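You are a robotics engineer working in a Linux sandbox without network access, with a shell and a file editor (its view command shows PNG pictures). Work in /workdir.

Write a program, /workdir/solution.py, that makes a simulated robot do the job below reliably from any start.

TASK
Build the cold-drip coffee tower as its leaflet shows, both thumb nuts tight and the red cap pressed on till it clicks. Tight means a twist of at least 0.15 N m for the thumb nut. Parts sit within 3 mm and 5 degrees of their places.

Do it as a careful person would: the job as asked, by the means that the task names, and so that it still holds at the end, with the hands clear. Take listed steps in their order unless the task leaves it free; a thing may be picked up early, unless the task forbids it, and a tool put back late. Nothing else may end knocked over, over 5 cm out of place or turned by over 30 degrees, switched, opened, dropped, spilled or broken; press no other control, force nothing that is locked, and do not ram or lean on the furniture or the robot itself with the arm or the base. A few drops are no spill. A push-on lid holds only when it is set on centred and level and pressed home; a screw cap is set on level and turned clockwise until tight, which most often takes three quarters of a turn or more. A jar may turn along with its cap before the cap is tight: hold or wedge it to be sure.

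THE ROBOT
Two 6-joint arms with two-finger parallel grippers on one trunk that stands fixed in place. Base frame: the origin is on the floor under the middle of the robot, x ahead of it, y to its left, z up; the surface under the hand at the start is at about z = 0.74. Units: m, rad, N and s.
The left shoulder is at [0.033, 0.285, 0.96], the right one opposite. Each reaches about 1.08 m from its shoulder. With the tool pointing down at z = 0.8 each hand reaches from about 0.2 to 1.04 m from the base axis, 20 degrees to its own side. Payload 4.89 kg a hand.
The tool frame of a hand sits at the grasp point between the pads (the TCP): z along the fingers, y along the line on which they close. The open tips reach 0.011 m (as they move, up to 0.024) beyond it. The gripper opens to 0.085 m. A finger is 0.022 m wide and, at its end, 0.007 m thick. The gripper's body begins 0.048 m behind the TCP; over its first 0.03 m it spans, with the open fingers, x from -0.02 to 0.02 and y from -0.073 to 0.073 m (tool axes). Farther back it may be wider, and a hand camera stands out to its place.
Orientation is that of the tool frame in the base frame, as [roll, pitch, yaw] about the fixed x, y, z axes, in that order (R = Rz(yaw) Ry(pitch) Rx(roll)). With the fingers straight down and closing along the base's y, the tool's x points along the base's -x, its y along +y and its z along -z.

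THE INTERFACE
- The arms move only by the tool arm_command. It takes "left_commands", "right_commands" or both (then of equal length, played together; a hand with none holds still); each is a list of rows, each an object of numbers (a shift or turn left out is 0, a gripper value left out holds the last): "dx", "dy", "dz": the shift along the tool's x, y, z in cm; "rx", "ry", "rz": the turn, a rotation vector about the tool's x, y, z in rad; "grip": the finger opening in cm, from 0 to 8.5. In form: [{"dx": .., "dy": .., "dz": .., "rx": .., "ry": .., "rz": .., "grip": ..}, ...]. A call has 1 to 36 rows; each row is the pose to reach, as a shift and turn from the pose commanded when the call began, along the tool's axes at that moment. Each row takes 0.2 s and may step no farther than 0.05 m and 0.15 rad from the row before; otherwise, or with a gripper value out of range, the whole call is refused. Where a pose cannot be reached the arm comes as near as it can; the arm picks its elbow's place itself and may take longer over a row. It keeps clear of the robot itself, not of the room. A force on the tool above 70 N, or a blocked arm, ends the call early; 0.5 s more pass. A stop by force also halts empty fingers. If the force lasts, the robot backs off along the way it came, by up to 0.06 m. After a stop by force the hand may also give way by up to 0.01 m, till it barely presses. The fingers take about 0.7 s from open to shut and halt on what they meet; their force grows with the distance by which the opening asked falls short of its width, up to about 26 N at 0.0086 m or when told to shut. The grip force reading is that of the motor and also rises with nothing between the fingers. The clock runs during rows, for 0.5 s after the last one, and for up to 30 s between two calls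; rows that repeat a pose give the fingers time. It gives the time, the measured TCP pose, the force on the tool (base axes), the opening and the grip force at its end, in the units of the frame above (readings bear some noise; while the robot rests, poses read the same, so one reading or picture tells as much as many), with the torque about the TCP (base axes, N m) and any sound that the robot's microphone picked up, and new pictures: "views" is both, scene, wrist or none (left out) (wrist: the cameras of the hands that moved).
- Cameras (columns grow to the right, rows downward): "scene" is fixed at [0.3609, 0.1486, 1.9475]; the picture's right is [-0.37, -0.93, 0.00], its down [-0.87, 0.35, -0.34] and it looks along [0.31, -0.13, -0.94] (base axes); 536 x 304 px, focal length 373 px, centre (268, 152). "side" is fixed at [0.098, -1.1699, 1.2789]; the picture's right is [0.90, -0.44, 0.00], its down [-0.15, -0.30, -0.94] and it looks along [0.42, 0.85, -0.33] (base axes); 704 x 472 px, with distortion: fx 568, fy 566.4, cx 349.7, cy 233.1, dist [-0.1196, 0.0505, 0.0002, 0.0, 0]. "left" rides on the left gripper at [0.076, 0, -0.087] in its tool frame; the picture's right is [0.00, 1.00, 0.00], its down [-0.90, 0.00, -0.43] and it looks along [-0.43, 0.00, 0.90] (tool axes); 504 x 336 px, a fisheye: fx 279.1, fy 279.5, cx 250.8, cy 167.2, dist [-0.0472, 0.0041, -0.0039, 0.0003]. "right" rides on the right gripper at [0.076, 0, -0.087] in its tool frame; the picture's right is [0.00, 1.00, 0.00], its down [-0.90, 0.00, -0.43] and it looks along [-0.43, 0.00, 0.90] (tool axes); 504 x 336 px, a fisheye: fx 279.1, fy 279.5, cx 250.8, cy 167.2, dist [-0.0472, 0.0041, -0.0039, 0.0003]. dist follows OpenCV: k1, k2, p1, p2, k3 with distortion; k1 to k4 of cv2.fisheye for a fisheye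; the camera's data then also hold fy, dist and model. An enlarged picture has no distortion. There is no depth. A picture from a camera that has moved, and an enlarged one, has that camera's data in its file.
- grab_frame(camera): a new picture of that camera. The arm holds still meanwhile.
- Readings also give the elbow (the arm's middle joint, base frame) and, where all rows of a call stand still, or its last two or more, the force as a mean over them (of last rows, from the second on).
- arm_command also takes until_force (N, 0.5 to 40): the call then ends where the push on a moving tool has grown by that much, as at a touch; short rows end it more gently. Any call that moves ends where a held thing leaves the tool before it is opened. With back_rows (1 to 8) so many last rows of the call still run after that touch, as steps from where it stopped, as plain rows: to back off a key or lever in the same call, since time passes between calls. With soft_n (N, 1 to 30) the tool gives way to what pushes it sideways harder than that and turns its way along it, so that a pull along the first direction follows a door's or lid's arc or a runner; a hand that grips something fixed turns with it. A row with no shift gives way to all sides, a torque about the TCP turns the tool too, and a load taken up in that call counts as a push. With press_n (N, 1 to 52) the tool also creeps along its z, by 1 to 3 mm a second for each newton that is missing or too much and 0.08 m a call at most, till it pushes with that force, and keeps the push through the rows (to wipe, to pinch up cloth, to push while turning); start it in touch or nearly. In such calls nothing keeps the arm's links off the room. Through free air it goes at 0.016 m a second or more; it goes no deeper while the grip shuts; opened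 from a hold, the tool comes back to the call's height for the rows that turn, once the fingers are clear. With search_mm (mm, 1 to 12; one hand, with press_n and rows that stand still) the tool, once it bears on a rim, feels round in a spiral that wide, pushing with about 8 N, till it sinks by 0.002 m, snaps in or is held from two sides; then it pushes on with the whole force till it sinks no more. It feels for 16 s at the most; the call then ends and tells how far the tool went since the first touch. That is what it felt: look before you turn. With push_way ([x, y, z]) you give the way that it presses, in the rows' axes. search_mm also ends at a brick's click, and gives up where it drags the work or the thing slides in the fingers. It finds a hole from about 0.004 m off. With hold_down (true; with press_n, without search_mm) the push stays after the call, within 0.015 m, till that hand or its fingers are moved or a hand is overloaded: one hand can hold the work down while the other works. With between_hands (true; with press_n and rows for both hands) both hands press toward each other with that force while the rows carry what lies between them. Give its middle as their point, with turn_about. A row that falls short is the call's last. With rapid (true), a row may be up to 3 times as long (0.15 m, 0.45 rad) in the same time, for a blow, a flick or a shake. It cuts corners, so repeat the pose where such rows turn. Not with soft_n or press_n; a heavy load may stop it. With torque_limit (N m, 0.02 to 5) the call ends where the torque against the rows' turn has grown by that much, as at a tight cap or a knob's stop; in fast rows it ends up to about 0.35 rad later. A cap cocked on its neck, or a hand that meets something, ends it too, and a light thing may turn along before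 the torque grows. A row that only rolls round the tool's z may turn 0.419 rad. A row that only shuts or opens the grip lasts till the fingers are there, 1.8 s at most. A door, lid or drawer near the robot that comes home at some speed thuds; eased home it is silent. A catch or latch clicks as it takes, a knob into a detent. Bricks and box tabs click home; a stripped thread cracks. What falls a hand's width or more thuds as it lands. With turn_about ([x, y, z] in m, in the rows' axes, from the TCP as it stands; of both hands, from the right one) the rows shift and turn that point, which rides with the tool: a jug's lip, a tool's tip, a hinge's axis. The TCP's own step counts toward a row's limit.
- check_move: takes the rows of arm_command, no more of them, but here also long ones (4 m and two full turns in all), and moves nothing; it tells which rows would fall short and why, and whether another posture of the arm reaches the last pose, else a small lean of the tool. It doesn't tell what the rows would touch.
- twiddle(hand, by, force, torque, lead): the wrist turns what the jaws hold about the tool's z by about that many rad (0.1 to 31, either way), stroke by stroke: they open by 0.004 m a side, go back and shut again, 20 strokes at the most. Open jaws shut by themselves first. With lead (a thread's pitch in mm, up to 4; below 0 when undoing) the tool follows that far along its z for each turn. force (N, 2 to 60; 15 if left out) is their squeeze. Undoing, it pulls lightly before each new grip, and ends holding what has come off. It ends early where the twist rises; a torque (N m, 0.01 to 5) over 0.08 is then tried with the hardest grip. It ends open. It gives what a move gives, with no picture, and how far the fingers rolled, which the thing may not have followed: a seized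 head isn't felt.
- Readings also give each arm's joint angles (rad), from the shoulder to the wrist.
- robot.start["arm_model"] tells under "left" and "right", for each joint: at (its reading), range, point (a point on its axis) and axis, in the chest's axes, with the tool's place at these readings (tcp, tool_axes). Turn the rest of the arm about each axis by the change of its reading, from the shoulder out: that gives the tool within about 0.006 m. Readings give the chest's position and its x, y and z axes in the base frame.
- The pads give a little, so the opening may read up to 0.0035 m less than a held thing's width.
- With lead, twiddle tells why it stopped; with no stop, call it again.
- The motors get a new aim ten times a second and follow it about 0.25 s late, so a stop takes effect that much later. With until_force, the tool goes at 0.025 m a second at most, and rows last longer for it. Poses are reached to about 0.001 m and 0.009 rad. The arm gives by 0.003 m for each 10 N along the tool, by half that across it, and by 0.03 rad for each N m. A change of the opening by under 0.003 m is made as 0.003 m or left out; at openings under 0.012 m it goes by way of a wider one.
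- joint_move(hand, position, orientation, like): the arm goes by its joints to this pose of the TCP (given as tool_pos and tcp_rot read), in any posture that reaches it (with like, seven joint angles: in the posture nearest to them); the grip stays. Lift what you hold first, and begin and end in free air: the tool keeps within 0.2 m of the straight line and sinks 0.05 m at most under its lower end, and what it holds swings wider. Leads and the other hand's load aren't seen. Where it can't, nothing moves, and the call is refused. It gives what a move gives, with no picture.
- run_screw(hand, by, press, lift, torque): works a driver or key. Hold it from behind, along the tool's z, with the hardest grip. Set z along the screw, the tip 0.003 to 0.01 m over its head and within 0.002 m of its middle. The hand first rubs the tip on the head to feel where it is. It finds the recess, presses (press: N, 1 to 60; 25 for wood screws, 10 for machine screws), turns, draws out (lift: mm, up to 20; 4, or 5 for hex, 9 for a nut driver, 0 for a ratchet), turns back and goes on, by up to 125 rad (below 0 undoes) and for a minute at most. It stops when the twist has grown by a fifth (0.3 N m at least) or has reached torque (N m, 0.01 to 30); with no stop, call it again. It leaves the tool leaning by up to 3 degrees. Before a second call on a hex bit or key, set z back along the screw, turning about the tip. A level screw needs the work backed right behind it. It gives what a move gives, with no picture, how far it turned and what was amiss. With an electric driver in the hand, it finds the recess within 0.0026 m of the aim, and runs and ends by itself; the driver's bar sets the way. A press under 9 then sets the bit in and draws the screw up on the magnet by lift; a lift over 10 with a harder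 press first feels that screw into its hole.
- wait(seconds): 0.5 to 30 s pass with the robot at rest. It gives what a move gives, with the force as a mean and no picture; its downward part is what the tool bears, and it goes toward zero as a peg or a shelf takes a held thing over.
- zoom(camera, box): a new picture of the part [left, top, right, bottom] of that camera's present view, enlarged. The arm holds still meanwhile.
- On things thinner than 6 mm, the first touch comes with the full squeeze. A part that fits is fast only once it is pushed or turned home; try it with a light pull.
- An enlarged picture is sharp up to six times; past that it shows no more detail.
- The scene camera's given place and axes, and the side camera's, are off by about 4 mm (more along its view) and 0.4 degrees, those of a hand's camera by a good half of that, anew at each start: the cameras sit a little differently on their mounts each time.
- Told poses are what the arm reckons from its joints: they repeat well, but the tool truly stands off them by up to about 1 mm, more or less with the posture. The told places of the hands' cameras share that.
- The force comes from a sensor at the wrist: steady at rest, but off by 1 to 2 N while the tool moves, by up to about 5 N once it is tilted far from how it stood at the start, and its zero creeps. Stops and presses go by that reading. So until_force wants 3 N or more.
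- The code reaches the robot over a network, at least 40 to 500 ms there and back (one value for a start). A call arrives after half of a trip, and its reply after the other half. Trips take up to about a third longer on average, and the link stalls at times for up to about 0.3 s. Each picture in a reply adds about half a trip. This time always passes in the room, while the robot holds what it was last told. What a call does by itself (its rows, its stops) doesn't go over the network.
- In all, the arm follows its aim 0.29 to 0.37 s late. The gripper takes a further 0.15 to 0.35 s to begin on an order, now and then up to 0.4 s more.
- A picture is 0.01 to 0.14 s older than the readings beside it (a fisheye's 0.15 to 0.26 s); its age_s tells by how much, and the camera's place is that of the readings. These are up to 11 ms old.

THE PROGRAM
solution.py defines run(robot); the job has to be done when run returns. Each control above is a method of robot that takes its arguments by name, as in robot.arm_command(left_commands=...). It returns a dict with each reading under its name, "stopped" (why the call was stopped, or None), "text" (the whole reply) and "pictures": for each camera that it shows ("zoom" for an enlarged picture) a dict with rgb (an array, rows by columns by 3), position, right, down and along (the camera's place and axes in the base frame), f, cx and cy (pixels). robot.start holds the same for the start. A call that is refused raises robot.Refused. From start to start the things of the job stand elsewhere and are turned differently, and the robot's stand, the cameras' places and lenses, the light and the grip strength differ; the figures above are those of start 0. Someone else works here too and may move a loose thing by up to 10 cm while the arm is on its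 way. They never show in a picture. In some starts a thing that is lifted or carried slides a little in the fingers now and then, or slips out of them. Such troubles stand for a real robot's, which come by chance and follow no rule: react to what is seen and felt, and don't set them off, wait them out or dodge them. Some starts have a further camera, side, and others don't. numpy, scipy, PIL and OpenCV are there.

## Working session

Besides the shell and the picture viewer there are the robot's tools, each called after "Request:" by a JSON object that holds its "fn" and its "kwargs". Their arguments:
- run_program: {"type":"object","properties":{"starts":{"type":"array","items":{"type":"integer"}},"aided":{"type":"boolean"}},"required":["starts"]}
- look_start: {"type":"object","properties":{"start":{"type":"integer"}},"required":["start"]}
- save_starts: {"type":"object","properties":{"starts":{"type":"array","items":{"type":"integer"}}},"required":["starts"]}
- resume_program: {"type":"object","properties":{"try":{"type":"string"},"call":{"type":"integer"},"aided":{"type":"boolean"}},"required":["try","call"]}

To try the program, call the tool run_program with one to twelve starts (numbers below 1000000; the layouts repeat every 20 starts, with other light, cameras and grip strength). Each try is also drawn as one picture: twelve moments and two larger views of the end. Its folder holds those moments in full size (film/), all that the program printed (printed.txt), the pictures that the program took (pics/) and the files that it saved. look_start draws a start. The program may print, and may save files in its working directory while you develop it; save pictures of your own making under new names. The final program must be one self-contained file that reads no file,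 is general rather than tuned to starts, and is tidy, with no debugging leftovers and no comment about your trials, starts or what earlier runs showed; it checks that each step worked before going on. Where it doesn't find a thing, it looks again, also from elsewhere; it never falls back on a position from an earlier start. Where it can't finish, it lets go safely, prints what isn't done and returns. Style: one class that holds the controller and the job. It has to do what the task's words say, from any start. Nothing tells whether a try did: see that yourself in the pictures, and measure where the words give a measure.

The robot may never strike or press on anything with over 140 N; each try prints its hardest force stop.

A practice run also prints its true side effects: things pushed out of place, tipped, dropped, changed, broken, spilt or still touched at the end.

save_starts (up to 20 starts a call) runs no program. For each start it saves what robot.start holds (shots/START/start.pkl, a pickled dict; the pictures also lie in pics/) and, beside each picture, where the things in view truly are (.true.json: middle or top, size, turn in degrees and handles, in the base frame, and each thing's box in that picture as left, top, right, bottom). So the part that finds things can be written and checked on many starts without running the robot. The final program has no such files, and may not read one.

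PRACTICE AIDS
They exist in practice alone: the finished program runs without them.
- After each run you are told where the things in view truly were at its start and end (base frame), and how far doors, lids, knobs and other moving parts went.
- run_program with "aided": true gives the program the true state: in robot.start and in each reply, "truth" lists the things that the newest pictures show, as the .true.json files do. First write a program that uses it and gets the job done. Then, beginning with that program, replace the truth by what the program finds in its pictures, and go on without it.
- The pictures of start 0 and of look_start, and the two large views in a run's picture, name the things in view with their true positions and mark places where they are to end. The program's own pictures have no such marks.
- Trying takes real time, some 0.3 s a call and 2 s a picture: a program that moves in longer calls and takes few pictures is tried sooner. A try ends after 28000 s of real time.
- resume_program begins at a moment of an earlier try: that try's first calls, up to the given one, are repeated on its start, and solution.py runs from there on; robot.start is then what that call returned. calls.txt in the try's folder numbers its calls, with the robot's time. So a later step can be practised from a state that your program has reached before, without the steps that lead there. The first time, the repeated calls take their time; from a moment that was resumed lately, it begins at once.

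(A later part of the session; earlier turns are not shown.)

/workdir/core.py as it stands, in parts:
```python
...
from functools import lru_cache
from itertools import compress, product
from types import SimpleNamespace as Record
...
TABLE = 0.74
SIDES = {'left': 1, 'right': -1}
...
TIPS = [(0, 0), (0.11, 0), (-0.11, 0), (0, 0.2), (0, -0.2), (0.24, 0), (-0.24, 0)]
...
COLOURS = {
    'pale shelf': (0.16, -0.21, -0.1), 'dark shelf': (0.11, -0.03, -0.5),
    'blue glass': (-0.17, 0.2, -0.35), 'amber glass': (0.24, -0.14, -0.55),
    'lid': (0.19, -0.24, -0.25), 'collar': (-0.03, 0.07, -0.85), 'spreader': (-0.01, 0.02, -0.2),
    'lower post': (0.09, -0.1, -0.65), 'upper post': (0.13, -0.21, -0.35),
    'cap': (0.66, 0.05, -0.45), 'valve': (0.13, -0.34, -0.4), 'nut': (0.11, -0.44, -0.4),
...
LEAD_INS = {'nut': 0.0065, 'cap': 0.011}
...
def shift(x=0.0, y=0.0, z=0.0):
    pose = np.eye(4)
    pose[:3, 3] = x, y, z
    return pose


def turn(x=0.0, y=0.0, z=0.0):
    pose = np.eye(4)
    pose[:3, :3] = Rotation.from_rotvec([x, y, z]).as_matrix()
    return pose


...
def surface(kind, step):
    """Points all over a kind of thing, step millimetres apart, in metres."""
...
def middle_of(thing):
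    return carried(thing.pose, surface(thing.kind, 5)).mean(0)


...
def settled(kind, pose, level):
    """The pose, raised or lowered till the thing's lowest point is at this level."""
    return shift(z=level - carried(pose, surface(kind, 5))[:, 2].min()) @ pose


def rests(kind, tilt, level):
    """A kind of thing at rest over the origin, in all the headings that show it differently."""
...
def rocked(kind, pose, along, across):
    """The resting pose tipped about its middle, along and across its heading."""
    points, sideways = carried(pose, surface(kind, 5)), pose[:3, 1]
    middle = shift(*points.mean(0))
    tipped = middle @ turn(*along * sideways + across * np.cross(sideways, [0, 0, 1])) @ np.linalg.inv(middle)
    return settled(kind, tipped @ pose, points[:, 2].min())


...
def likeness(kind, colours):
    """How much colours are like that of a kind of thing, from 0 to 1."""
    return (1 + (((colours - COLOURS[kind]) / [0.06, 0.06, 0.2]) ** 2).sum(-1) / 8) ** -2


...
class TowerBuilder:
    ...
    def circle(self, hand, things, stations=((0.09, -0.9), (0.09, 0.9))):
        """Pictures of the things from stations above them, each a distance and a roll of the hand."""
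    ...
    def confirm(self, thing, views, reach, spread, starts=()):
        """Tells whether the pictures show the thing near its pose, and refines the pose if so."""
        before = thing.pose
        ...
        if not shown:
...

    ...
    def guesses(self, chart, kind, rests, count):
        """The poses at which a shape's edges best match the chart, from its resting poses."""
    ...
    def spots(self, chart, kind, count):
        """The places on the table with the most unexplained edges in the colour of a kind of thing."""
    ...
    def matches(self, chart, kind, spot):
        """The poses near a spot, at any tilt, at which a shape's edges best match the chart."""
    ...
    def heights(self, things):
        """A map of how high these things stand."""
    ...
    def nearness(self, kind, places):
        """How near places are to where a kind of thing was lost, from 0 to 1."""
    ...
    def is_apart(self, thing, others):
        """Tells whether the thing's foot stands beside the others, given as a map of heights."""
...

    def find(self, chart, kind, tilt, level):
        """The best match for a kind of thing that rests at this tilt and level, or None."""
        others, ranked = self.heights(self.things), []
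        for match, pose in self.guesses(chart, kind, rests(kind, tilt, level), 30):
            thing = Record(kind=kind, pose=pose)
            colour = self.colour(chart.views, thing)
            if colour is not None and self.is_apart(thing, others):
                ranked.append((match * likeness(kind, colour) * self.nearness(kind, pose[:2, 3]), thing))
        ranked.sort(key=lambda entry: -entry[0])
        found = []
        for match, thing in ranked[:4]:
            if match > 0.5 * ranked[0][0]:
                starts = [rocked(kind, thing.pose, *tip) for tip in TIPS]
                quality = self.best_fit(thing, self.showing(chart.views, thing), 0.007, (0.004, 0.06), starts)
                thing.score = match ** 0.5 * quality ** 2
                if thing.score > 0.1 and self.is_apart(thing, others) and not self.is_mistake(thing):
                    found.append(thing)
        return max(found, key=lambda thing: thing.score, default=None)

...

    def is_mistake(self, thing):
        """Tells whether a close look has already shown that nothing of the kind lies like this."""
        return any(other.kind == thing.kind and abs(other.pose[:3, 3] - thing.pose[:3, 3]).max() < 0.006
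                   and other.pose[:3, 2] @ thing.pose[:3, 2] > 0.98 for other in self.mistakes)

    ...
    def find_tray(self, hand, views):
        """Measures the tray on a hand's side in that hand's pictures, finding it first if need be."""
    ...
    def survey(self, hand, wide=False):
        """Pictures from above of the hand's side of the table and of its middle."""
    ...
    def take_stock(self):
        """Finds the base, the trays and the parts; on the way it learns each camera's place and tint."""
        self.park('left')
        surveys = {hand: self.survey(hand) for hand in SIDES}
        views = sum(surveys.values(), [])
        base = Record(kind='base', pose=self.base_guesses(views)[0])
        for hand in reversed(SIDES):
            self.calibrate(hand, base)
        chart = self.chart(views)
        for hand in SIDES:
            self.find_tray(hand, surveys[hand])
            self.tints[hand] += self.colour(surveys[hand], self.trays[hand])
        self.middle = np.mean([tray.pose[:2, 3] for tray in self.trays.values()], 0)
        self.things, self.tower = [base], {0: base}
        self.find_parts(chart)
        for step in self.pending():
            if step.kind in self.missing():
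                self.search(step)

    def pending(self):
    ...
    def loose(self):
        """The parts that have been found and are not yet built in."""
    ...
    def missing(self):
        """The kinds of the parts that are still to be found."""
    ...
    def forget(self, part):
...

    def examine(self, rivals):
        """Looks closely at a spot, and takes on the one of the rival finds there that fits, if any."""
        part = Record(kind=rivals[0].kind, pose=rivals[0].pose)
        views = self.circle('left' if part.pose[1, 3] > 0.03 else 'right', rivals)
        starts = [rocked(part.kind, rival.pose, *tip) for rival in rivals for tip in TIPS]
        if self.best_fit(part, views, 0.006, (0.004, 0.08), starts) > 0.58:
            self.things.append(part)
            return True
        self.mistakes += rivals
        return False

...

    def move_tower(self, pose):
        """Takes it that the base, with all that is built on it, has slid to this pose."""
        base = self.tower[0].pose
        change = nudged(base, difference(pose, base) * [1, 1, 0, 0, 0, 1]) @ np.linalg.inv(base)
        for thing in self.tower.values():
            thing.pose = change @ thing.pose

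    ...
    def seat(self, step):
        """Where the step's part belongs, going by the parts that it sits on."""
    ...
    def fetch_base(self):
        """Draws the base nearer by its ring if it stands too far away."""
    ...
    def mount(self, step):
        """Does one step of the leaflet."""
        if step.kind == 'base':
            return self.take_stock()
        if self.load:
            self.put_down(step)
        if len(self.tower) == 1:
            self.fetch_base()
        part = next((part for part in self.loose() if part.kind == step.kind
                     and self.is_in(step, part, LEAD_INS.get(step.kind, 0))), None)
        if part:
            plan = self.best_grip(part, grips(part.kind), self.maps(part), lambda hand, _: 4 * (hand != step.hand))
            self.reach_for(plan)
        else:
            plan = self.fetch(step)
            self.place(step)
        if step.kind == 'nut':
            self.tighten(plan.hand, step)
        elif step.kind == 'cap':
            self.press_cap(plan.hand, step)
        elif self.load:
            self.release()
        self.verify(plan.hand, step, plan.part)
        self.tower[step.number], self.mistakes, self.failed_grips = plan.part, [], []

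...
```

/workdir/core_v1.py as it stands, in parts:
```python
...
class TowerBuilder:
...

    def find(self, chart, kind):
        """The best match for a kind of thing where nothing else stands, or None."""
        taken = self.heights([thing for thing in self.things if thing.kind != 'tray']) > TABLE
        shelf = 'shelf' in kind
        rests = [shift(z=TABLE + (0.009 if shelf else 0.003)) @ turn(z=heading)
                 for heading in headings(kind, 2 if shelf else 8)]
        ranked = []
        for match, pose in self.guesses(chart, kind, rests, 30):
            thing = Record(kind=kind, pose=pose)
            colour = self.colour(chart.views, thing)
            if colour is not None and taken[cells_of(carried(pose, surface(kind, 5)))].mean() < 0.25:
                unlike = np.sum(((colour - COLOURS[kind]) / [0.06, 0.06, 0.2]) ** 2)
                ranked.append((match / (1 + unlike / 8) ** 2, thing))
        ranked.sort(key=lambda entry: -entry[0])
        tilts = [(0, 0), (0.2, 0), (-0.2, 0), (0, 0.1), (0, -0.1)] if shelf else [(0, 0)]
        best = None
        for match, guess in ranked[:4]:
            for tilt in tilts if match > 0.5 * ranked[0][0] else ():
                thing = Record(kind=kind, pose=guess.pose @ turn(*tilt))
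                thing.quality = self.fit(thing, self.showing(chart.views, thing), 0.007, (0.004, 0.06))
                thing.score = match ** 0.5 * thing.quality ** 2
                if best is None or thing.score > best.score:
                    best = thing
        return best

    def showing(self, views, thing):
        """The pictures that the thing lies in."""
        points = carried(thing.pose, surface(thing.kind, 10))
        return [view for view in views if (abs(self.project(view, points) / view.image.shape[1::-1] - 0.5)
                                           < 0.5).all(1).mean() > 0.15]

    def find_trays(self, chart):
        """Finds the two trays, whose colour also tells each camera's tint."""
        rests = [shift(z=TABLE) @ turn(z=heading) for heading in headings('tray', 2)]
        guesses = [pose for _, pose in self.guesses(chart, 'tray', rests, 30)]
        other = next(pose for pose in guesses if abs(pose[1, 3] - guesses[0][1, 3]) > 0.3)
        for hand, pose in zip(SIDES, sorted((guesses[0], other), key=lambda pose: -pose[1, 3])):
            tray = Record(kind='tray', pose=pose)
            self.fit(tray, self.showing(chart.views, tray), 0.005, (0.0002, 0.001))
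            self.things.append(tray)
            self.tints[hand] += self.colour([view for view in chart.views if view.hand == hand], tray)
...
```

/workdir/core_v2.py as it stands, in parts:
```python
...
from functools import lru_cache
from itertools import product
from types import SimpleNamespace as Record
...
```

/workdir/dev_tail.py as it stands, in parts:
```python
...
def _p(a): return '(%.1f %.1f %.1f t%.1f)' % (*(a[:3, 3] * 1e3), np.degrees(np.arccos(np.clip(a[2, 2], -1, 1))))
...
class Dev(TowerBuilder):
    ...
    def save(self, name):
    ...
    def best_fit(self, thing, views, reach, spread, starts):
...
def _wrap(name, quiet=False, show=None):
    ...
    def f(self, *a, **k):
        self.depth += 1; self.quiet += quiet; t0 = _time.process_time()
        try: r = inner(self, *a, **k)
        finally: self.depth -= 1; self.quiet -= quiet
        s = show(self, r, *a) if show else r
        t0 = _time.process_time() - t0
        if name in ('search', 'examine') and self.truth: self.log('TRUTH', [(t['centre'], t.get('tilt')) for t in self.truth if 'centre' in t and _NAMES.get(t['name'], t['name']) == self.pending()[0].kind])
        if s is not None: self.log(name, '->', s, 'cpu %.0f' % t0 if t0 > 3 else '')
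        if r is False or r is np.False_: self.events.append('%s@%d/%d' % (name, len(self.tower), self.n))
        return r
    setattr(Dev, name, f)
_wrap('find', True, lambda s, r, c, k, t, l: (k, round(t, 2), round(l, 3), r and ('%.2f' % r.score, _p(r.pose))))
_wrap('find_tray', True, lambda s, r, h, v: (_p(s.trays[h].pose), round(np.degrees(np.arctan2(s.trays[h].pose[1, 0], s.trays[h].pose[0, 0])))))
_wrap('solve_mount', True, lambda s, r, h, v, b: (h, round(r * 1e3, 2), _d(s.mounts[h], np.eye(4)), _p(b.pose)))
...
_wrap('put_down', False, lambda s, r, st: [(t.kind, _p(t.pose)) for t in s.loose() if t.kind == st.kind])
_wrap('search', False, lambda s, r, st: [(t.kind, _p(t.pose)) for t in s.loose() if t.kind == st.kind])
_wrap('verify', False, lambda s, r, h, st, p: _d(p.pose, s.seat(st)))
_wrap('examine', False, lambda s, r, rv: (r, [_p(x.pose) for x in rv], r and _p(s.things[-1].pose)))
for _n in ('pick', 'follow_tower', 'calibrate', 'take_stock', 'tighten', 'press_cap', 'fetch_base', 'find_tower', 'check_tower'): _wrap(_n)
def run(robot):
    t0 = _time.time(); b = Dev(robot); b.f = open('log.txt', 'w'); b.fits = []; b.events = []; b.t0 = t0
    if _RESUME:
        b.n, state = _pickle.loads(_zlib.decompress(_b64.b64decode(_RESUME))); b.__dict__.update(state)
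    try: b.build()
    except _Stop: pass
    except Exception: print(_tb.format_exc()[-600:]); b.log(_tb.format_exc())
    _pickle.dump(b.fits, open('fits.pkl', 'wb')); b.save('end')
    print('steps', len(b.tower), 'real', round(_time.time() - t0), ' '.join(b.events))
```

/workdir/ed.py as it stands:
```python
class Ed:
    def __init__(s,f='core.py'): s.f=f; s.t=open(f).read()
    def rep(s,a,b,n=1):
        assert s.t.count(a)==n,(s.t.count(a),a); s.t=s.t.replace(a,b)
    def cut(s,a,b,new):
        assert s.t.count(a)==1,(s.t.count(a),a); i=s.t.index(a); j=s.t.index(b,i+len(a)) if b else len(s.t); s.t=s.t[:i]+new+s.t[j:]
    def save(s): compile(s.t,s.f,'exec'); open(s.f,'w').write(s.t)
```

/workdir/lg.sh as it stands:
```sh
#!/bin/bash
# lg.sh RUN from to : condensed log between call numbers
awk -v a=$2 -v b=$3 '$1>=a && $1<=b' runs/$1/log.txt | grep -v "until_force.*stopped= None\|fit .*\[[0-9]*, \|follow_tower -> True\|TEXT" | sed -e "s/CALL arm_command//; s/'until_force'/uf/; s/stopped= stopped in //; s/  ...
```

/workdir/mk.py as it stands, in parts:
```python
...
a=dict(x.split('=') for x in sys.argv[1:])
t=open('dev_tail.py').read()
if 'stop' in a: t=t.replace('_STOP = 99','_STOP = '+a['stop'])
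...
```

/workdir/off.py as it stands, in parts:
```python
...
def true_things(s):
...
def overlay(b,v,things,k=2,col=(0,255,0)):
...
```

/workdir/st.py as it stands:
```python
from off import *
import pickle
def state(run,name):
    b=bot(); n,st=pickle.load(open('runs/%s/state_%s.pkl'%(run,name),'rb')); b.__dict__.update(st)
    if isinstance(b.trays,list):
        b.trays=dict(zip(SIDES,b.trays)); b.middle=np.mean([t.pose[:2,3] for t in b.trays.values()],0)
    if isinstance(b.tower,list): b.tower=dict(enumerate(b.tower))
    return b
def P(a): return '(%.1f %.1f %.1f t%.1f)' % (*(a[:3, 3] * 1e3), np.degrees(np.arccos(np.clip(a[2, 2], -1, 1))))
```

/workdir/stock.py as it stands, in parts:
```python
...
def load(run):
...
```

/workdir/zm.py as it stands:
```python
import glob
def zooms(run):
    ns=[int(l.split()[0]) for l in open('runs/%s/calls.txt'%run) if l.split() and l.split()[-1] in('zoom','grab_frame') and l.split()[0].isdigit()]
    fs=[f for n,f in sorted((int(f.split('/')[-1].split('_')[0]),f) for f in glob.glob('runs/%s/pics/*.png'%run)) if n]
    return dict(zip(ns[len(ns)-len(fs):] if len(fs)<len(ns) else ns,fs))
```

```bash
cd /workdir && export OMP_NUM_THREADS=1 && cat > e2.py <<'E'
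from ed import Ed
e=Ed()
e.rep("from itertools import compress, product","from itertools import product")
e.rep("""    return (1 + (((colours - COLOURS[kind]) / [0.06, 0.06, 0.2]) ** 2).sum(-1) / 8) ** -2""",
"""    misfit = (((colours - COLOURS[kind]) / [0.06, 0.06, 0.2]) ** 2).sum(-1)
    return (1 + misfit / (20 if 'glass' in kind else 8)) ** -2""")
e.cut("    def find(self, chart, kind, tilt, level):","    def is_mistake(self, thing):",'''    def find(self, chart, kind):
        """The best match for a kind of thing that stands upright in a tray, or None."""
        others, ranked = self.heights(self.things), []
        for match, pose in self.guesses(chart, kind, rests(kind, 0, TABLE + (0.009 if 'shelf' in kind else 0.003)), 30):
            thing = Record(kind=kind, pose=pose)
            colour = self.colour(chart.views, thing)
            if colour is not None and self.is_apart(thing, others):
                ranked.append((match * likeness(kind, colour), thing))
        ranked.sort(key=lambda entry: -entry[0])
        found = []
        for match, thing in ranked[:4]:
            if match > 0.5 * ranked[0][0]:
                quality = self.best_fit(thing, self.showing(chart.views, thing), 0.007, (0.004, 0.06), [thing.pose])
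                thing.score = match ** 0.5 * quality ** 2
                if thing.score > 0.1 and self.is_apart(thing, others):
                    found.append(thing)
        return max(found, key=lambda thing: thing.score, default=None)

    def find_parts(self, chart):
        """Finds the parts that stand upright in the trays; of two claims to one spot the clearer wins."""
        finds = {kind: self.find(chart, kind) for kind in COLOURS}
        while any(finds.values()):
            part = max(filter(None, finds.values()), key=lambda part: part.score)
            if self.is_apart(part, self.heights(self.things)):
                self.things.append(part)
            finds[part.kind] = self.find(chart, part.kind) if part.kind in self.missing() else None

    def finds(self, chart, kind):
        """The likeliest things of a kind that the chart suggests, however they lie."""
        others, found = self.heights(self.things), []
        for number, spot in enumerate(self.spots(chart, kind, 20)):
            if number >= 3 and any(thing.score > 0.4 for thing in found):
                break
            starts = self.matches(chart, kind, spot)
            if not starts:
                continue
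            thing = Record(kind=kind, pose=starts[0])
            if np.linalg.norm(middle_of(thing)[:2] - spot) > 0.015:
                starts = self.matches(chart, kind, middle_of(thing)[:2]) or starts
            views = self.showing(chart.views, thing)
            quality = self.best_fit(thing, views, 0.007, (0.004, 0.08), starts) if views else 0
            colour = self.colour(views, thing)
            if colour is not None and self.is_apart(thing, others) and not self.is_mistake(thing):
                thing.score = quality ** 2 * (likeness(kind, colour) * self.nearness(kind, thing.pose[:2, 3])) ** 0.5
                thing.rivals = starts
                found.append(thing)
        return sorted(found, key=lambda thing: -thing.score)[:3]

''')
e.cut("    def examine(self, rivals):","    def move_tower(self, pose):",'''    def examine(self, find):
        """Looks closely at a find and takes it on, in the one of its rival poses that fits best, if any does."""
        part, middle = Record(kind=find.kind, pose=find.pose), shift(*surface(find.kind, 5).mean(0))
        views = self.circle('left' if part.pose[1, 3] > 0.03 else 'right', [part])
        starts = [rocked(part.kind, find.pose, *tip) for tip in TIPS] + find.rivals
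        if find.rivals:
            starts.append(find.pose @ middle @ turn(y=np.pi) @ np.linalg.inv(middle))
        quality = self.best_fit(part, views, 0.006, (0.004, 0.08), starts)
        colour = self.colour(views, part)
        if quality > 0.58 and colour is not None and likeness(part.kind, colour) > 0.04:
            self.things.append(part)
        else:
            self.mistakes.append(find)

    def search(self, step):
        """Looks for the parts whose place is not known, in ever more pictures and at ever fainter signs."""
        toward = self.last_seen[step.kind][1, 3] - self.middle[1] if step.kind in self.last_seen else SIDES[step.hand]
        hands, finds = sorted(SIDES, key=lambda hand: -toward * SIDES[hand]), []
        for (wide, hand), least in zip(product((False, True), hands), (0.3, 0.15, 0.15, 0.08)):
            if step.kind not in self.missing():
                return
            views = self.survey(hand, wide)
            self.find_tray(hand, views)
            for part in self.loose():
                showing = self.showing(views, part, 0.9)
                if showing and not self.confirm(part, showing, 0.005, (0.001, 0.02)):
                    self.forget(part)
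            chart = self.chart(views)
            finds += [find for kind in dict.fromkeys(self.missing()) for find in self.finds(chart, kind)]
            for find in sorted(finds, key=lambda find: -find.score):
                if (find.score > least and find.kind in self.missing() and not self.is_mistake(find)
                        and self.is_apart(find, self.heights(self.things))):
                    self.examine(find)

''')
e.rep("""        for step in self.pending():
            if step.kind in self.missing():
                self.search(step)
""","""        for step in self.pending():
            self.search(step)
""")
e.rep("""            if step.kind in self.missing():
                self.search(step)
            plans""","""            self.search(step)
            plans""")
e.rep("""            self.fetch_base()
        part = next(""","""            self.fetch_base()
        seated = Record(kind=step.kind, pose=shift(z=LEAD_INS.get(step.kind, 0)) @ self.seat(step), rivals=[])
        if step.kind in self.missing() and self.nearness(step.kind, seated.pose[:2, 3]) > 0.98:
            self.examine(seated)
        part = next(""")
e.save()
e=Ed('dev_tail.py')
e.cut("_wrap('find', True","_wrap('find_tray'","""_wrap('find', True, lambda s, r, c, k: (k, r and ('%.2f' % r.score, _p(r.pose))))
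_wrap('finds', True, lambda s, r, c, k: (k, ['%.2f %s' % (x.score, _p(x.pose)) for x in r]))
""")
e.cut("_wrap('examine'","for _n in","""_wrap('examine', False, lambda s, r, f: (_p(f.pose), 'MISTAKE' if s.mistakes and s.mistakes[-1] is f else _p(s.things[-1].pose)))
""")
e.rep("if name in ('search', 'examine') and self.truth:","if name in ('finds', 'examine') and self.truth and self.pending():")
e.rep("_NAMES.get(t['name'], t['name']) == self.pending()[0].kind])","_NAMES.get(t['name'], t['name']) == (a[1] if name == 'finds' else a[0].kind)])")
e.rep("_wrap('search', False, lambda s, r, st: [(t.kind, _p(t.pose)) for t in s.loose() if t.kind == st.kind])\n","")
e.rep("    print('steps', len(b.tower), 'real', round(_time.time() - t0), ' '.join(b.events))","    import resource\n    print('steps', len(b.tower), 'real', round(_time.time() - t0), 'MB', resource.getrusage(0).ru_maxrss // 1024, ' '.join(b.events))")
e.save()
E
python e2.py && (timeout 560 python stock2.py 021_start24 021_start25 021_start28 021_start32 021_start35 021_start36 022_start21 > o1.txt & timeout 560 python stock2.py 022_start25 022_start27 022_start28 022_start32 022_start33 022_start35 022_start44 > o2.txt; wait); cat o1.txt o2.txt
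```

```text
021_start24 cpu 12 tray q [0.86 0.71] [0.02 0.08] missing [] ['carafe 0.18 off 0.2 (874.1 486.7 744.3 t0.0)']
021_start25 cpu 11 tray q [0.84 0.82] [0.01 0.06] missing [] []
021_start28 cpu 11 tray q [0.84 0.89] [0.05 0.03] missing [] []
021_start32 cpu 11 tray q [0.84 0.8 ] [0.01 0.03] missing [] ['carafe 0.22 off 0.1 (888.3 545.9 743.6 t0.1)']
021_start35 cpu 10 tray q [0.87 0.76] [0.03 0.02] missing [] ['nut 0.44 off 3.1 (810.5 -447.1 740.2 t0.0)', 'carafe 0.24 off 0.2 (940.9 470.1 744.3 t0.6)']
021_start36 cpu 11 tray q [0.84 0.81] [2.48 2.94] missing [] ['carafe 0.22 off 0.3 (906.4 452.0 744.7 t0.1)']
022_start21 cpu 11 tray q [0.85 0.83] [0.03 0.02] missing [] []
022_start25 cpu 12 tray q [0.86 0.78] [0.01 0.17] missing [] []
022_start27 cpu 11 tray q [0.82 0.85] [3.42 0.02] missing ['lower post'] ['upper post 0.48 off 60.0 (740.2 -359.1 745.4 t0.2)', 'dark shelf 0.40 off 12.5 (680.6 -441.2 751.9 t2.9)']
022_start28 cpu 11 tray q [0.82 0.89] [0.05 0.02] missing [] []
022_start32 cpu 11 tray q [0.76 0.81] [0.01 0.07] missing [] ['carafe 0.21 off 0.2 (888.8 545.8 744.7 t0.5)']
022_start33 cpu 11 tray q [0.8  0.89] [0.   0.01] missing [] ['carafe 0.20 off 1.4 (760.0 521.8 744.0 t0.0)']
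022_start35 cpu 10 tray q [0.82 0.76] [0.12 0.01] missing [] []
022_start44 cpu 11 tray q [0.84 0.75] [0.02 0.12] missing [] ['nut 0.40 off 3.1 (644.3 -319.4 742.9 t0.0)', 'carafe 0.19 off 0.1 (874.6 487.4 744.4 t0.1)']
```

```bash
cd /workdir && grep -n "TROUBLE\|TESTDROP\|plan ->" runs/024_start43/log.txt | cut -c1-170 | sed -n 1,60p
```

```text
36:  90   172 plan -> total 0.0 left direct True cost 0.0 grip (0.0 0.0 88.4 t180.0) open 62 heading 0 
51: 102   203   TESTDROP carafe (785.4 -7.1 864.0 t0.3)
52: 102   203 TROUBLE test drop ['place', 'sight', 'travel', 'glide', '_follow2']
76: 125   249 plan -> total 0.0 left direct True cost 0.0 grip (0.0 0.0 88.4 t180.0) open 62 heading -15 
100: 146   285 plan -> total 0.1 left direct True cost 0.0 grip (0.0 0.0 31.0 t180.0) open 64 heading 30 
123: 169   320 plan -> total 0.3 right direct True cost 0.0 grip (0.0 0.0 110.7 t180.0) open 38 heading 89 
124: 169   320 plan -> total 0.6 right direct True cost 0.0 grip (0.0 0.0 110.7 t180.0) open 38 heading 90 
152: 201   370 plan -> total 0.3 right direct True cost 0.0 grip (0.0 0.0 110.7 t180.0) open 38 heading -0 
166: 214   409   TESTDROP lower post (812.8 -120.5 865.9 t0.2)
167: 214   409 TROUBLE test drop ['place', 'sight', 'travel', 'glide', '_follow2']
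186: 236   475 plan -> total 30.8 right direct True cost 1.5 grip (16.8 0.0 112.3 t137.0) open 38 heading 130 cpu 9
190: 241   517 TROUBLE something is in the way of the fingers ['fetch', '_pick2', 'pick', 'reach_for']
192: 241   517 plan -> total 36.4 right direct True cost 1.5 grip (16.8 0.0 112.3 t137.0) open 38 heading 109 cpu 7
196: 246   533 TROUBLE something is in the way of the fingers ['fetch', '_pick2', 'pick', 'reach_for']
198: 246   533 plan -> total 41.8 right direct False cost 0.3 grip (-7.7 0.0 65.8 t134.2) open 38 heading -71 cpu 9
202: 251   570 TROUBLE something is in the way of the fingers ['fetch', '_pick2', 'pick', 'reach_for']
204: 251   570 plan -> total 40.7 right direct False cost 1.7 grip (-22.7 0.0 83.2 t90.0) open 38 heading -81 cpu 10
211: 259   618 TROUBLE something is in the way of the fingers ['fetch', '_pick2', 'pick', 'reach_for']
213: 259   618 plan -> total 42.5 right direct False cost 1.0 grip (-7.7 0.0 90.6 t134.2) open 38 heading -27 cpu 11
217: 264   659 TROUBLE something is in the way of the fingers ['fetch', '_pick2', 'pick', 'reach_for']
219: 264   659 plan -> total 41.2 right direct False cost 1.0 grip (-22.7 0.0 58.4 t90.0) open 38 heading -31 cpu 9
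236: 283   729 plan -> total 13.4 right direct False cost 1.0 grip (-14.1 0.0 63.8 t134.2) open 38 heading 152 
254: 304   796 plan -> total 0.0 right direct True cost 0.0 grip (0.0 0.0 110.7 t180.0) open 38 heading 23 
277: 326   853 plan -> total 0.9 right direct True cost 0.5 grip (4.9 0.0 24.0 t165.7) open 72 heading 90 
301: 351   907 plan -> total 0.9 left direct True cost 0.5 grip (5.0 0.0 85.4 t165.7) open 70 heading 120 
315: 365   950   TESTDROP amber glass (850.2 139.9 865.6 t4.3)
316: 365   950 TROUBLE test drop ['place', 'sight', 'travel', 'glide', '_follow2']
335: 386  1013 plan -> total 5.9 right direct True cost 1.5 grip (13.8 0.0 86.1 t137.0) open 70 heading 90 
357: 411  1066 plan -> total 26.1 left direct True cost 0.0 grip (0.0 0.0 72.1 t180.0) open 27 heading 15 
370: 425  1096   TESTDROP filter (777.0 200.7 872.2 t0.3)
371: 425  1096 TROUBLE test drop ['place', 'sight', 'travel', 'glide', '_follow2']
387: 446  1138 plan -> total 47.3 left direct False cost 1.1 grip (-23.0 0.0 19.0 t90.0) open 19 heading -96 cpu 3
394: 453  1159 TROUBLE something is in the way of the fingers ['fetch', '_pick2', 'pick', 'reach_for']
396: 453  1159 plan -> total 49.4 left direct False cost 5.7 grip (-21.2 0.0 34.2 t125.6) open 13 heading -61 
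415: 474  1218 plan -> total 26.7 left direct True cost 0.0 grip (0.0 0.0 72.1 t180.0) open 27 heading -8 
438: 497  1263 plan -> total 0.1 left direct True cost 0.0 grip (0.0 0.0 29.8 t180.0) open 70 heading 60 
453: 509  1295   TESTDROP spreader (713.3 400.9 865.9 t1.0)
454: 509  1295 TROUBLE test drop ['place', 'sight', 'travel', 'rise', 'move', 'glide', '_follow2']
480: 534  1357 plan -> total 0.0 left direct True cost 0.0 grip (0.0 0.0 29.8 t180.0) open 70 heading 15 
503: 555  1410 plan -> total 0.4 right direct True cost 0.0 grip (0.0 0.0 102.7 t180.0) open 38 heading -90 
504: 555  1410 plan -> total 0.4 right direct True cost 0.0 grip (0.0 0.0 102.7 t180.0) open 38 heading -90 
517: 569  1439   TESTDROP upper post (840.4 -268.4 882.9 t1.0)
518: 569  1439 TROUBLE test drop ['place', 'sight', 'travel', 'glide', '_follow2']
535: 591  1498 plan -> total 0.2 right direct True cost 0.0 grip (0.0 0.0 102.7 t180.0) open 38 heading 0 
536: 591  1498 plan -> total 6.9 right direct True cost 1.5 grip (16.8 0.0 104.3 t137.0) open 38 heading -90 
557: 613  1538 plan -> total 6.8 right direct True cost 1.5 grip (16.8 0.0 104.3 t137.0) open 38 heading -90 
581: 637  1590 plan -> total 0.4 right direct True cost 0.0 grip (0.0 0.0 21.8 t180.0) open 72 heading -89 
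596: 651  1622   TESTDROP pale shelf (717.0 -223.4 865.8 t0.8)
597: 651  1622 TROUBLE test drop ['place', 'sight', 'travel', 'glide', '_follow2']
610: 672  1661 plan -> total 0.4 right direct True cost 0.0 grip (0.0 0.0 21.8 t180.0) open 72 heading -57 
633: 696  1706 plan -> total 1.5 right direct True cost 1.0 grip (0.0 0.0 34.1 t180.0) open 39 heading -0 
634: 696  1706 plan -> total 1.5 right direct True cost 1.0 grip (0.0 0.0 34.1 t180.0) open 39 heading 0 
675: 750  1975 plan -> total 1.2 right direct True cost 1.0 grip (0.0 0.0 34.1 t180.0) open 39 heading 0 
717: 804  2230 plan -> total 0.2 left direct True cost 0.0 grip (0.0 0.0 97.3 t180.0) open 70 heading -0 
739: 826  2271 plan -> total 1.1 left direct True cost 0.5 grip (6.2 0.0 139.1 t165.7) open 22 heading 75 
763: 851  2318 plan -> total 0.8 left direct True cost 0.0 grip (0.0 0.0 29.3 t180.0) open 72 heading 0 
787: 875  2364 plan -> total 1.3 right direct True cost 0.5 grip (6.1 0.0 31.8 t165.7) open 36 heading -15 
802: 888  2394   TESTDROP cap (722.2 -307.0 898.9 t2.5)
803: 888  2394 TROUBLE test drop ['place', 'sight', 'travel', 'glide', '_follow2']
817: 912  2437 plan -> total 2.2 right direct True cost 1.5 grip (6.1 0.0 36.3 t165.7) open 36 heading -15 
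```

```bash
cd /workdir && export OMP_NUM_THREADS=1 && cat stock.py | head -20; cat > t28.py <<'E'
from st import *
from stock import load
run=sys.argv[1]; b,st,views=load(run); s=int(run.split('start')[1])%20
chart=b.chart(views); sv={'left':views[:10],'right':views[10:]}
for h in SIDES:
    b.find_tray(h,sv[h]); b.tints[h]+=b.colour(sv[h],b.trays[h])
base=st['tower'][0]; b.things=[base]; b.tower={0:base}; b.find_parts(chart)
for t in b.loose():
    if 'post' in t.kind or 'shelf' in t.kind: print(t.kind,'%.2f'%t.score,P(t.pose))
print([(t.kind,P(t.pose)) for t in true_things(s) if 'post' in t.kind or 'shelf' in t.kind])
print([(t.kind,P(t.pose)) for t in st['things'] if 'post' in t.kind or 'shelf' in t.kind])
b.middle=np.mean([t.pose[:2,3] for t in b.trays.values()],0)
chart=b.chart(sv['right']); print([('%.2f'%t.score,P(t.pose)) for t in b.finds(chart,'lower post')])
cv2.imwrite('pics/a.png',np.vstack([np.hstack([cv2.resize(overlay(b,v,b.things,1),(480,480)) for v in sv['right'][i:i+3]]) for i in (0,3)])[...,::-1])
E
python t28.py 022_start27
```

```text
"""stock.py RUN... : offline stock-taking from a run's survey pictures"""
from off import *
import pickle,glob
def load(run):
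    b=bot(); n,st=pickle.load(open('runs/%s/state_01.pkl'%run,'rb'))
    b.mounts=st['mounts']
    fs=sorted(glob.glob('runs/%s/pics/*_zoom.png'%run))[:20]
    views=[loadview(b,'left' if i<10 else 'right',f) for i,f in enumerate(fs)]
    return b,st,views
if __name__=='__main__':
    b,st,views=load(sys.argv[1])
    chart=b.chart(views); b.things=[st['tower'][0]]; b.tower={0:st['tower'][0]}; b.find_trays(chart)
    b.things=[t for t in st['things'] if 'post' not in t.kind]
    for kind in ('lower post','upper post'):
        for match,pose in b.guesses(chart,kind,rests(kind,0,TABLE+.003),12):
            t=Record(kind=kind,pose=pose); c=b.colour(views,t)
            if c is None: continue
            unlike=np.sum(((c-COLOURS[kind])/[.06,.06,.2])**2)
            q=b.best_fit(t,b.showing(views,t),.007,(.004,.06),[rocked(kind,t.pose,*tip) for tip in TIPS])
            print(kind,'%.2f'%match,pose[:3,3]*1e3,c,'unlike %.1f'%unlike,'q %.2f'%q,t.pose[:3,3]*1e3)
pale shelf 0.55 (568.4 -263.8 752.3 t0.0)
upper post 0.53 (740.2 -298.9 744.2 t0.2)
upper post 0.48 (740.2 -359.1 745.4 t0.2)
lower post 0.43 (740.3 -179.1 744.1 t0.1)
dark shelf 0.40 (680.6 -441.2 751.9 t2.9)
[('lower post', '(740.0 -180.0 744.0 t0.0)'), ('upper post', '(740.0 -300.0 743.5 t0.0)'), ('lower post', '(740.0 -240.0 744.0 t0.0)'), ('upper post', '(740.0 -360.0 743.5 t0.0)'), ('dark shelf', '(680.0 -447.0 740.0 t0.0)'), ('pale shelf', '(568.0 -265.0 752.0 t0.0)')]
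[('pale shelf', '(568.4 -263.8 752.3 t0.0)'), ('dark shelf', '(680.9 -446.9 740.8 t4.0)'), ('lower post', '(740.3 -179.0 744.1 t0.2)'), ('lower post', '(740.2 -359.6 738.9 t0.1)'), ('upper post', '(739.9 -299.1 744.3 t0.1)'), ('upper post', '(989.3 -142.9 747.0 t13.1)')]
[('0.34', '(740.2 -238.8 744.3 t0.2)'), ('0.21', '(780.8 -552.7 775.7 t92.9)'), ('0.20', '(553.4 -559.9 751.8 t80.3)')]
```

View /workdir/pics/a.png

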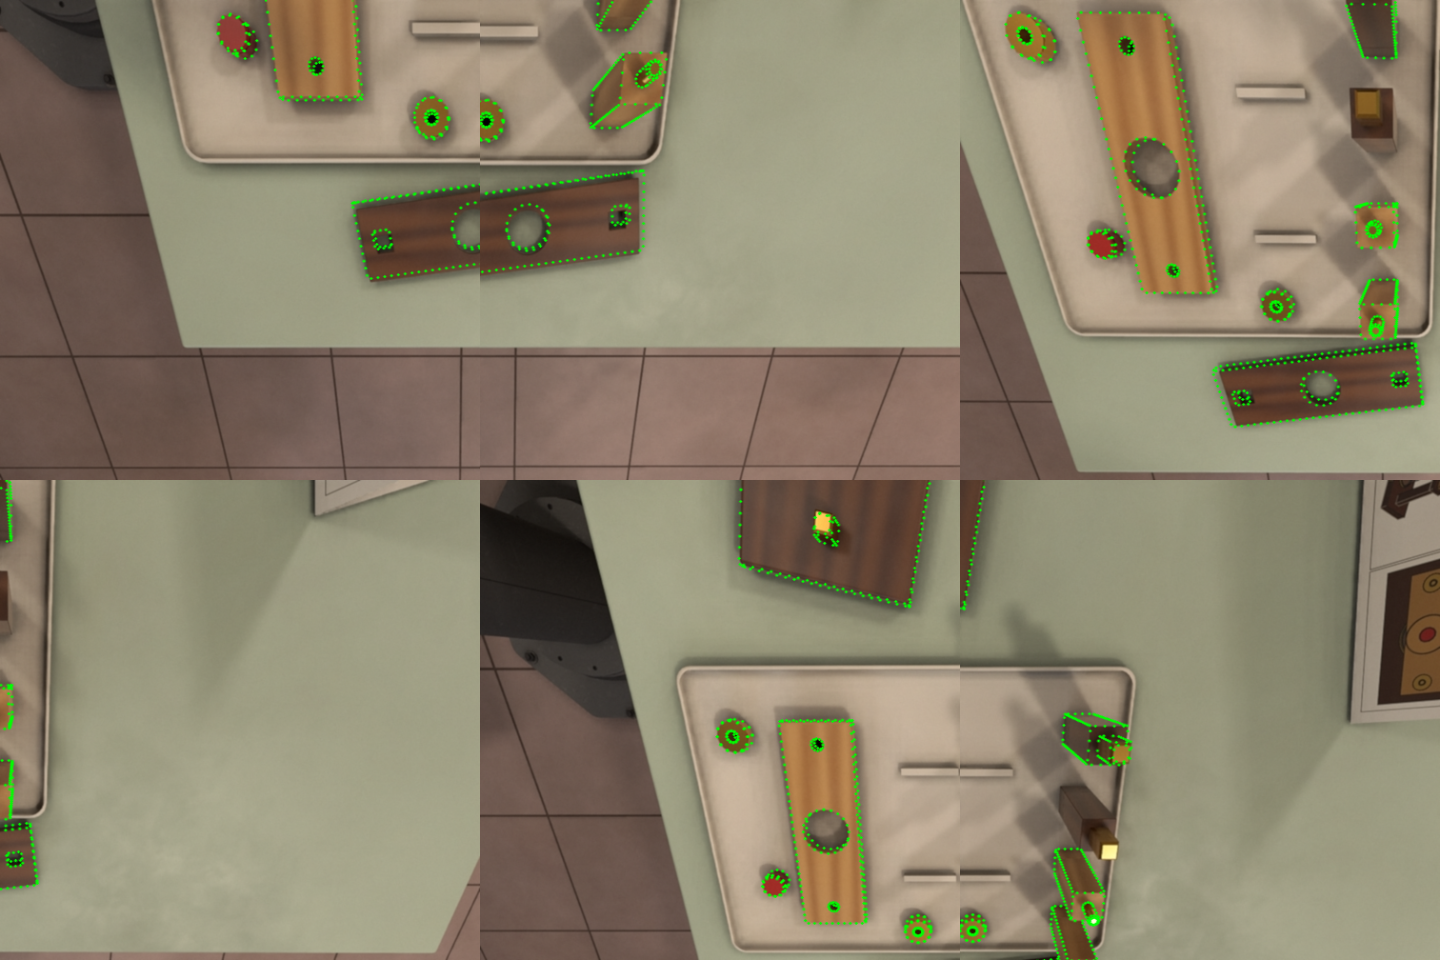

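```bash
cd /workdir && export OMP_NUM_THREADS=1 && python - <<'E'
from ed import Ed
e=Ed()
e.rep("""                quality = self.best_fit(thing, self.showing(chart.views, thing), 0.007, (0.004, 0.06), [thing.pose])
""","""                starts = [thing.pose, settled(kind, thing.pose, TABLE)]
                quality = self.best_fit(thing, self.showing(chart.views, thing), 0.007, (0.004, 0.06), starts)
""")
e.save()
E
python stock2.py 022_start27; ./lg.sh 024_start43 236 283 150 | grep -v "fit \|travel" | head -40; python mz.py 024_start43 236 283 4 340
```

```text
022_start27 cpu 13 tray q [0.82 0.85] [3.42 0.02] missing ['lower post'] ['upper post 0.48 off 60.0 (740.2 -359.1 745.4 t0.2)']
 236 475 TRUTH [([0.869, -0.276, 0.756], 90), ([0.703, 0.074, 0.833], 0)]
 236 475 examine -> (True, ['(868.2 -205.4 756.0 t89.9)', '(867.8 -205.4 757.4 t90.1)'], '(868.1 -204.7 756.4 t89.9)') 
 236 475 TRUTH [([0.869, -0.276, 0.756], 90), ([0.703, 0.074, 0.833], 0)]
 236 475 search -> [('lower post', '(868.1 -204.7 756.4 t89.9)')] cpu 12
 236 475 plan -> total 30.8 right direct True cost 1.5 grip (16.8 0.0 112.3 t137.0) open 38 heading 130 cpu 9
 241 517 {uf: 4.5} row 9 (right hand): TOUCH (871.3 -315.8 855.5 t133.1) F [-1.4 -1.9 1.4] w 38.1 
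 241 517 TROUBLE something is in the way of the fingers ['fetch', '_pick2', 'pick', 'reach_for']
 241 517 === STEP 4 lower post 2
 241 517 plan -> total 36.4 right direct True cost 1.5 grip (16.8 0.0 112.3 t137.0) open 38 heading 109 cpu 7
 246 533 {uf: 4.5} row 12 (right hand): TOUCH (871.9 -316.1 855.2 t133.4) F [-1.1 -1.9 1.1] w 38.1 
 246 533 TROUBLE something is in the way of the fingers ['fetch', '_pick2', 'pick', 'reach_for']
 246 533 === STEP 4 lower post 3
 246 533 plan -> total 41.8 right direct False cost 0.3 grip (-7.7 0.0 65.8 t134.2) open 38 heading -71 cpu 9
 251 570 {uf: 4.5} row 15 (right hand): TOUCH (869.6 -270.2 840.4 t136.4) F [-1.1 -2.2 1.2] w 38.1 
 251 570 TROUBLE something is in the way of the fingers ['fetch', '_pick2', 'pick', 'reach_for']
 251 570 === STEP 4 lower post 4
 251 570 plan -> total 40.7 right direct False cost 1.7 grip (-22.7 0.0 83.2 t90.0) open 38 heading -81 cpu 10
 259 618 {uf: 4.5} row 6 (right hand): TOUCH (870.6 -287.7 786.6 t179.1) F [ 0.8 -0.3 0.8] w 38.1 
 259 618 TROUBLE something is in the way of the fingers ['fetch', '_pick2', 'pick', 'reach_for']
 259 618 === STEP 4 lower post 5
 259 618 plan -> total 42.5 right direct False cost 1.0 grip (-7.7 0.0 90.6 t134.2) open 38 heading -27 cpu 11
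 264 659 {uf: 4.5} row 14 (right hand): TOUCH (870.1 -294.8 844.3 t136.1) F [-1.3 -2. 1. ] w 38.1 
 264 659 TROUBLE something is in the way of the fingers ['fetch', '_pick2', 'pick', 'reach_for']
 264 659 === STEP 4 lower post 6
 264 659 plan -> total 41.2 right direct False cost 1.0 grip (-22.7 0.0 58.4 t90.0) open 38 heading -31 cpu 9
 274 699 grip -> 24.1 asked 0.0 force 26.9 
 275 699 inspect -> (True, '(-59.2 -1.2 25.2 t89.6)', ([57.3, 0.4])) 
 278 712 inspect -> (True, '(-59.2 -1.4 25.4 t89.6)', ([57.3, 0.5])) 
 281 722 {uf: 4.5} row 17 (right hand): TOUCH (878.3 -71.7 777.8 t179.5) F [0.2 0.1 1.4] w 24.1 
 282 727 grip -> 40.0 asked 40.0 force 0.1 
 283 729 put_down -> [('lower post', '(901.7 -17.6 752.0 t90.0)')] 
 283 729 plan -> total 13.4 right direct False cost 1.0 grip (-14.1 0.0 63.8 t134.2) open 38 heading 152 
```

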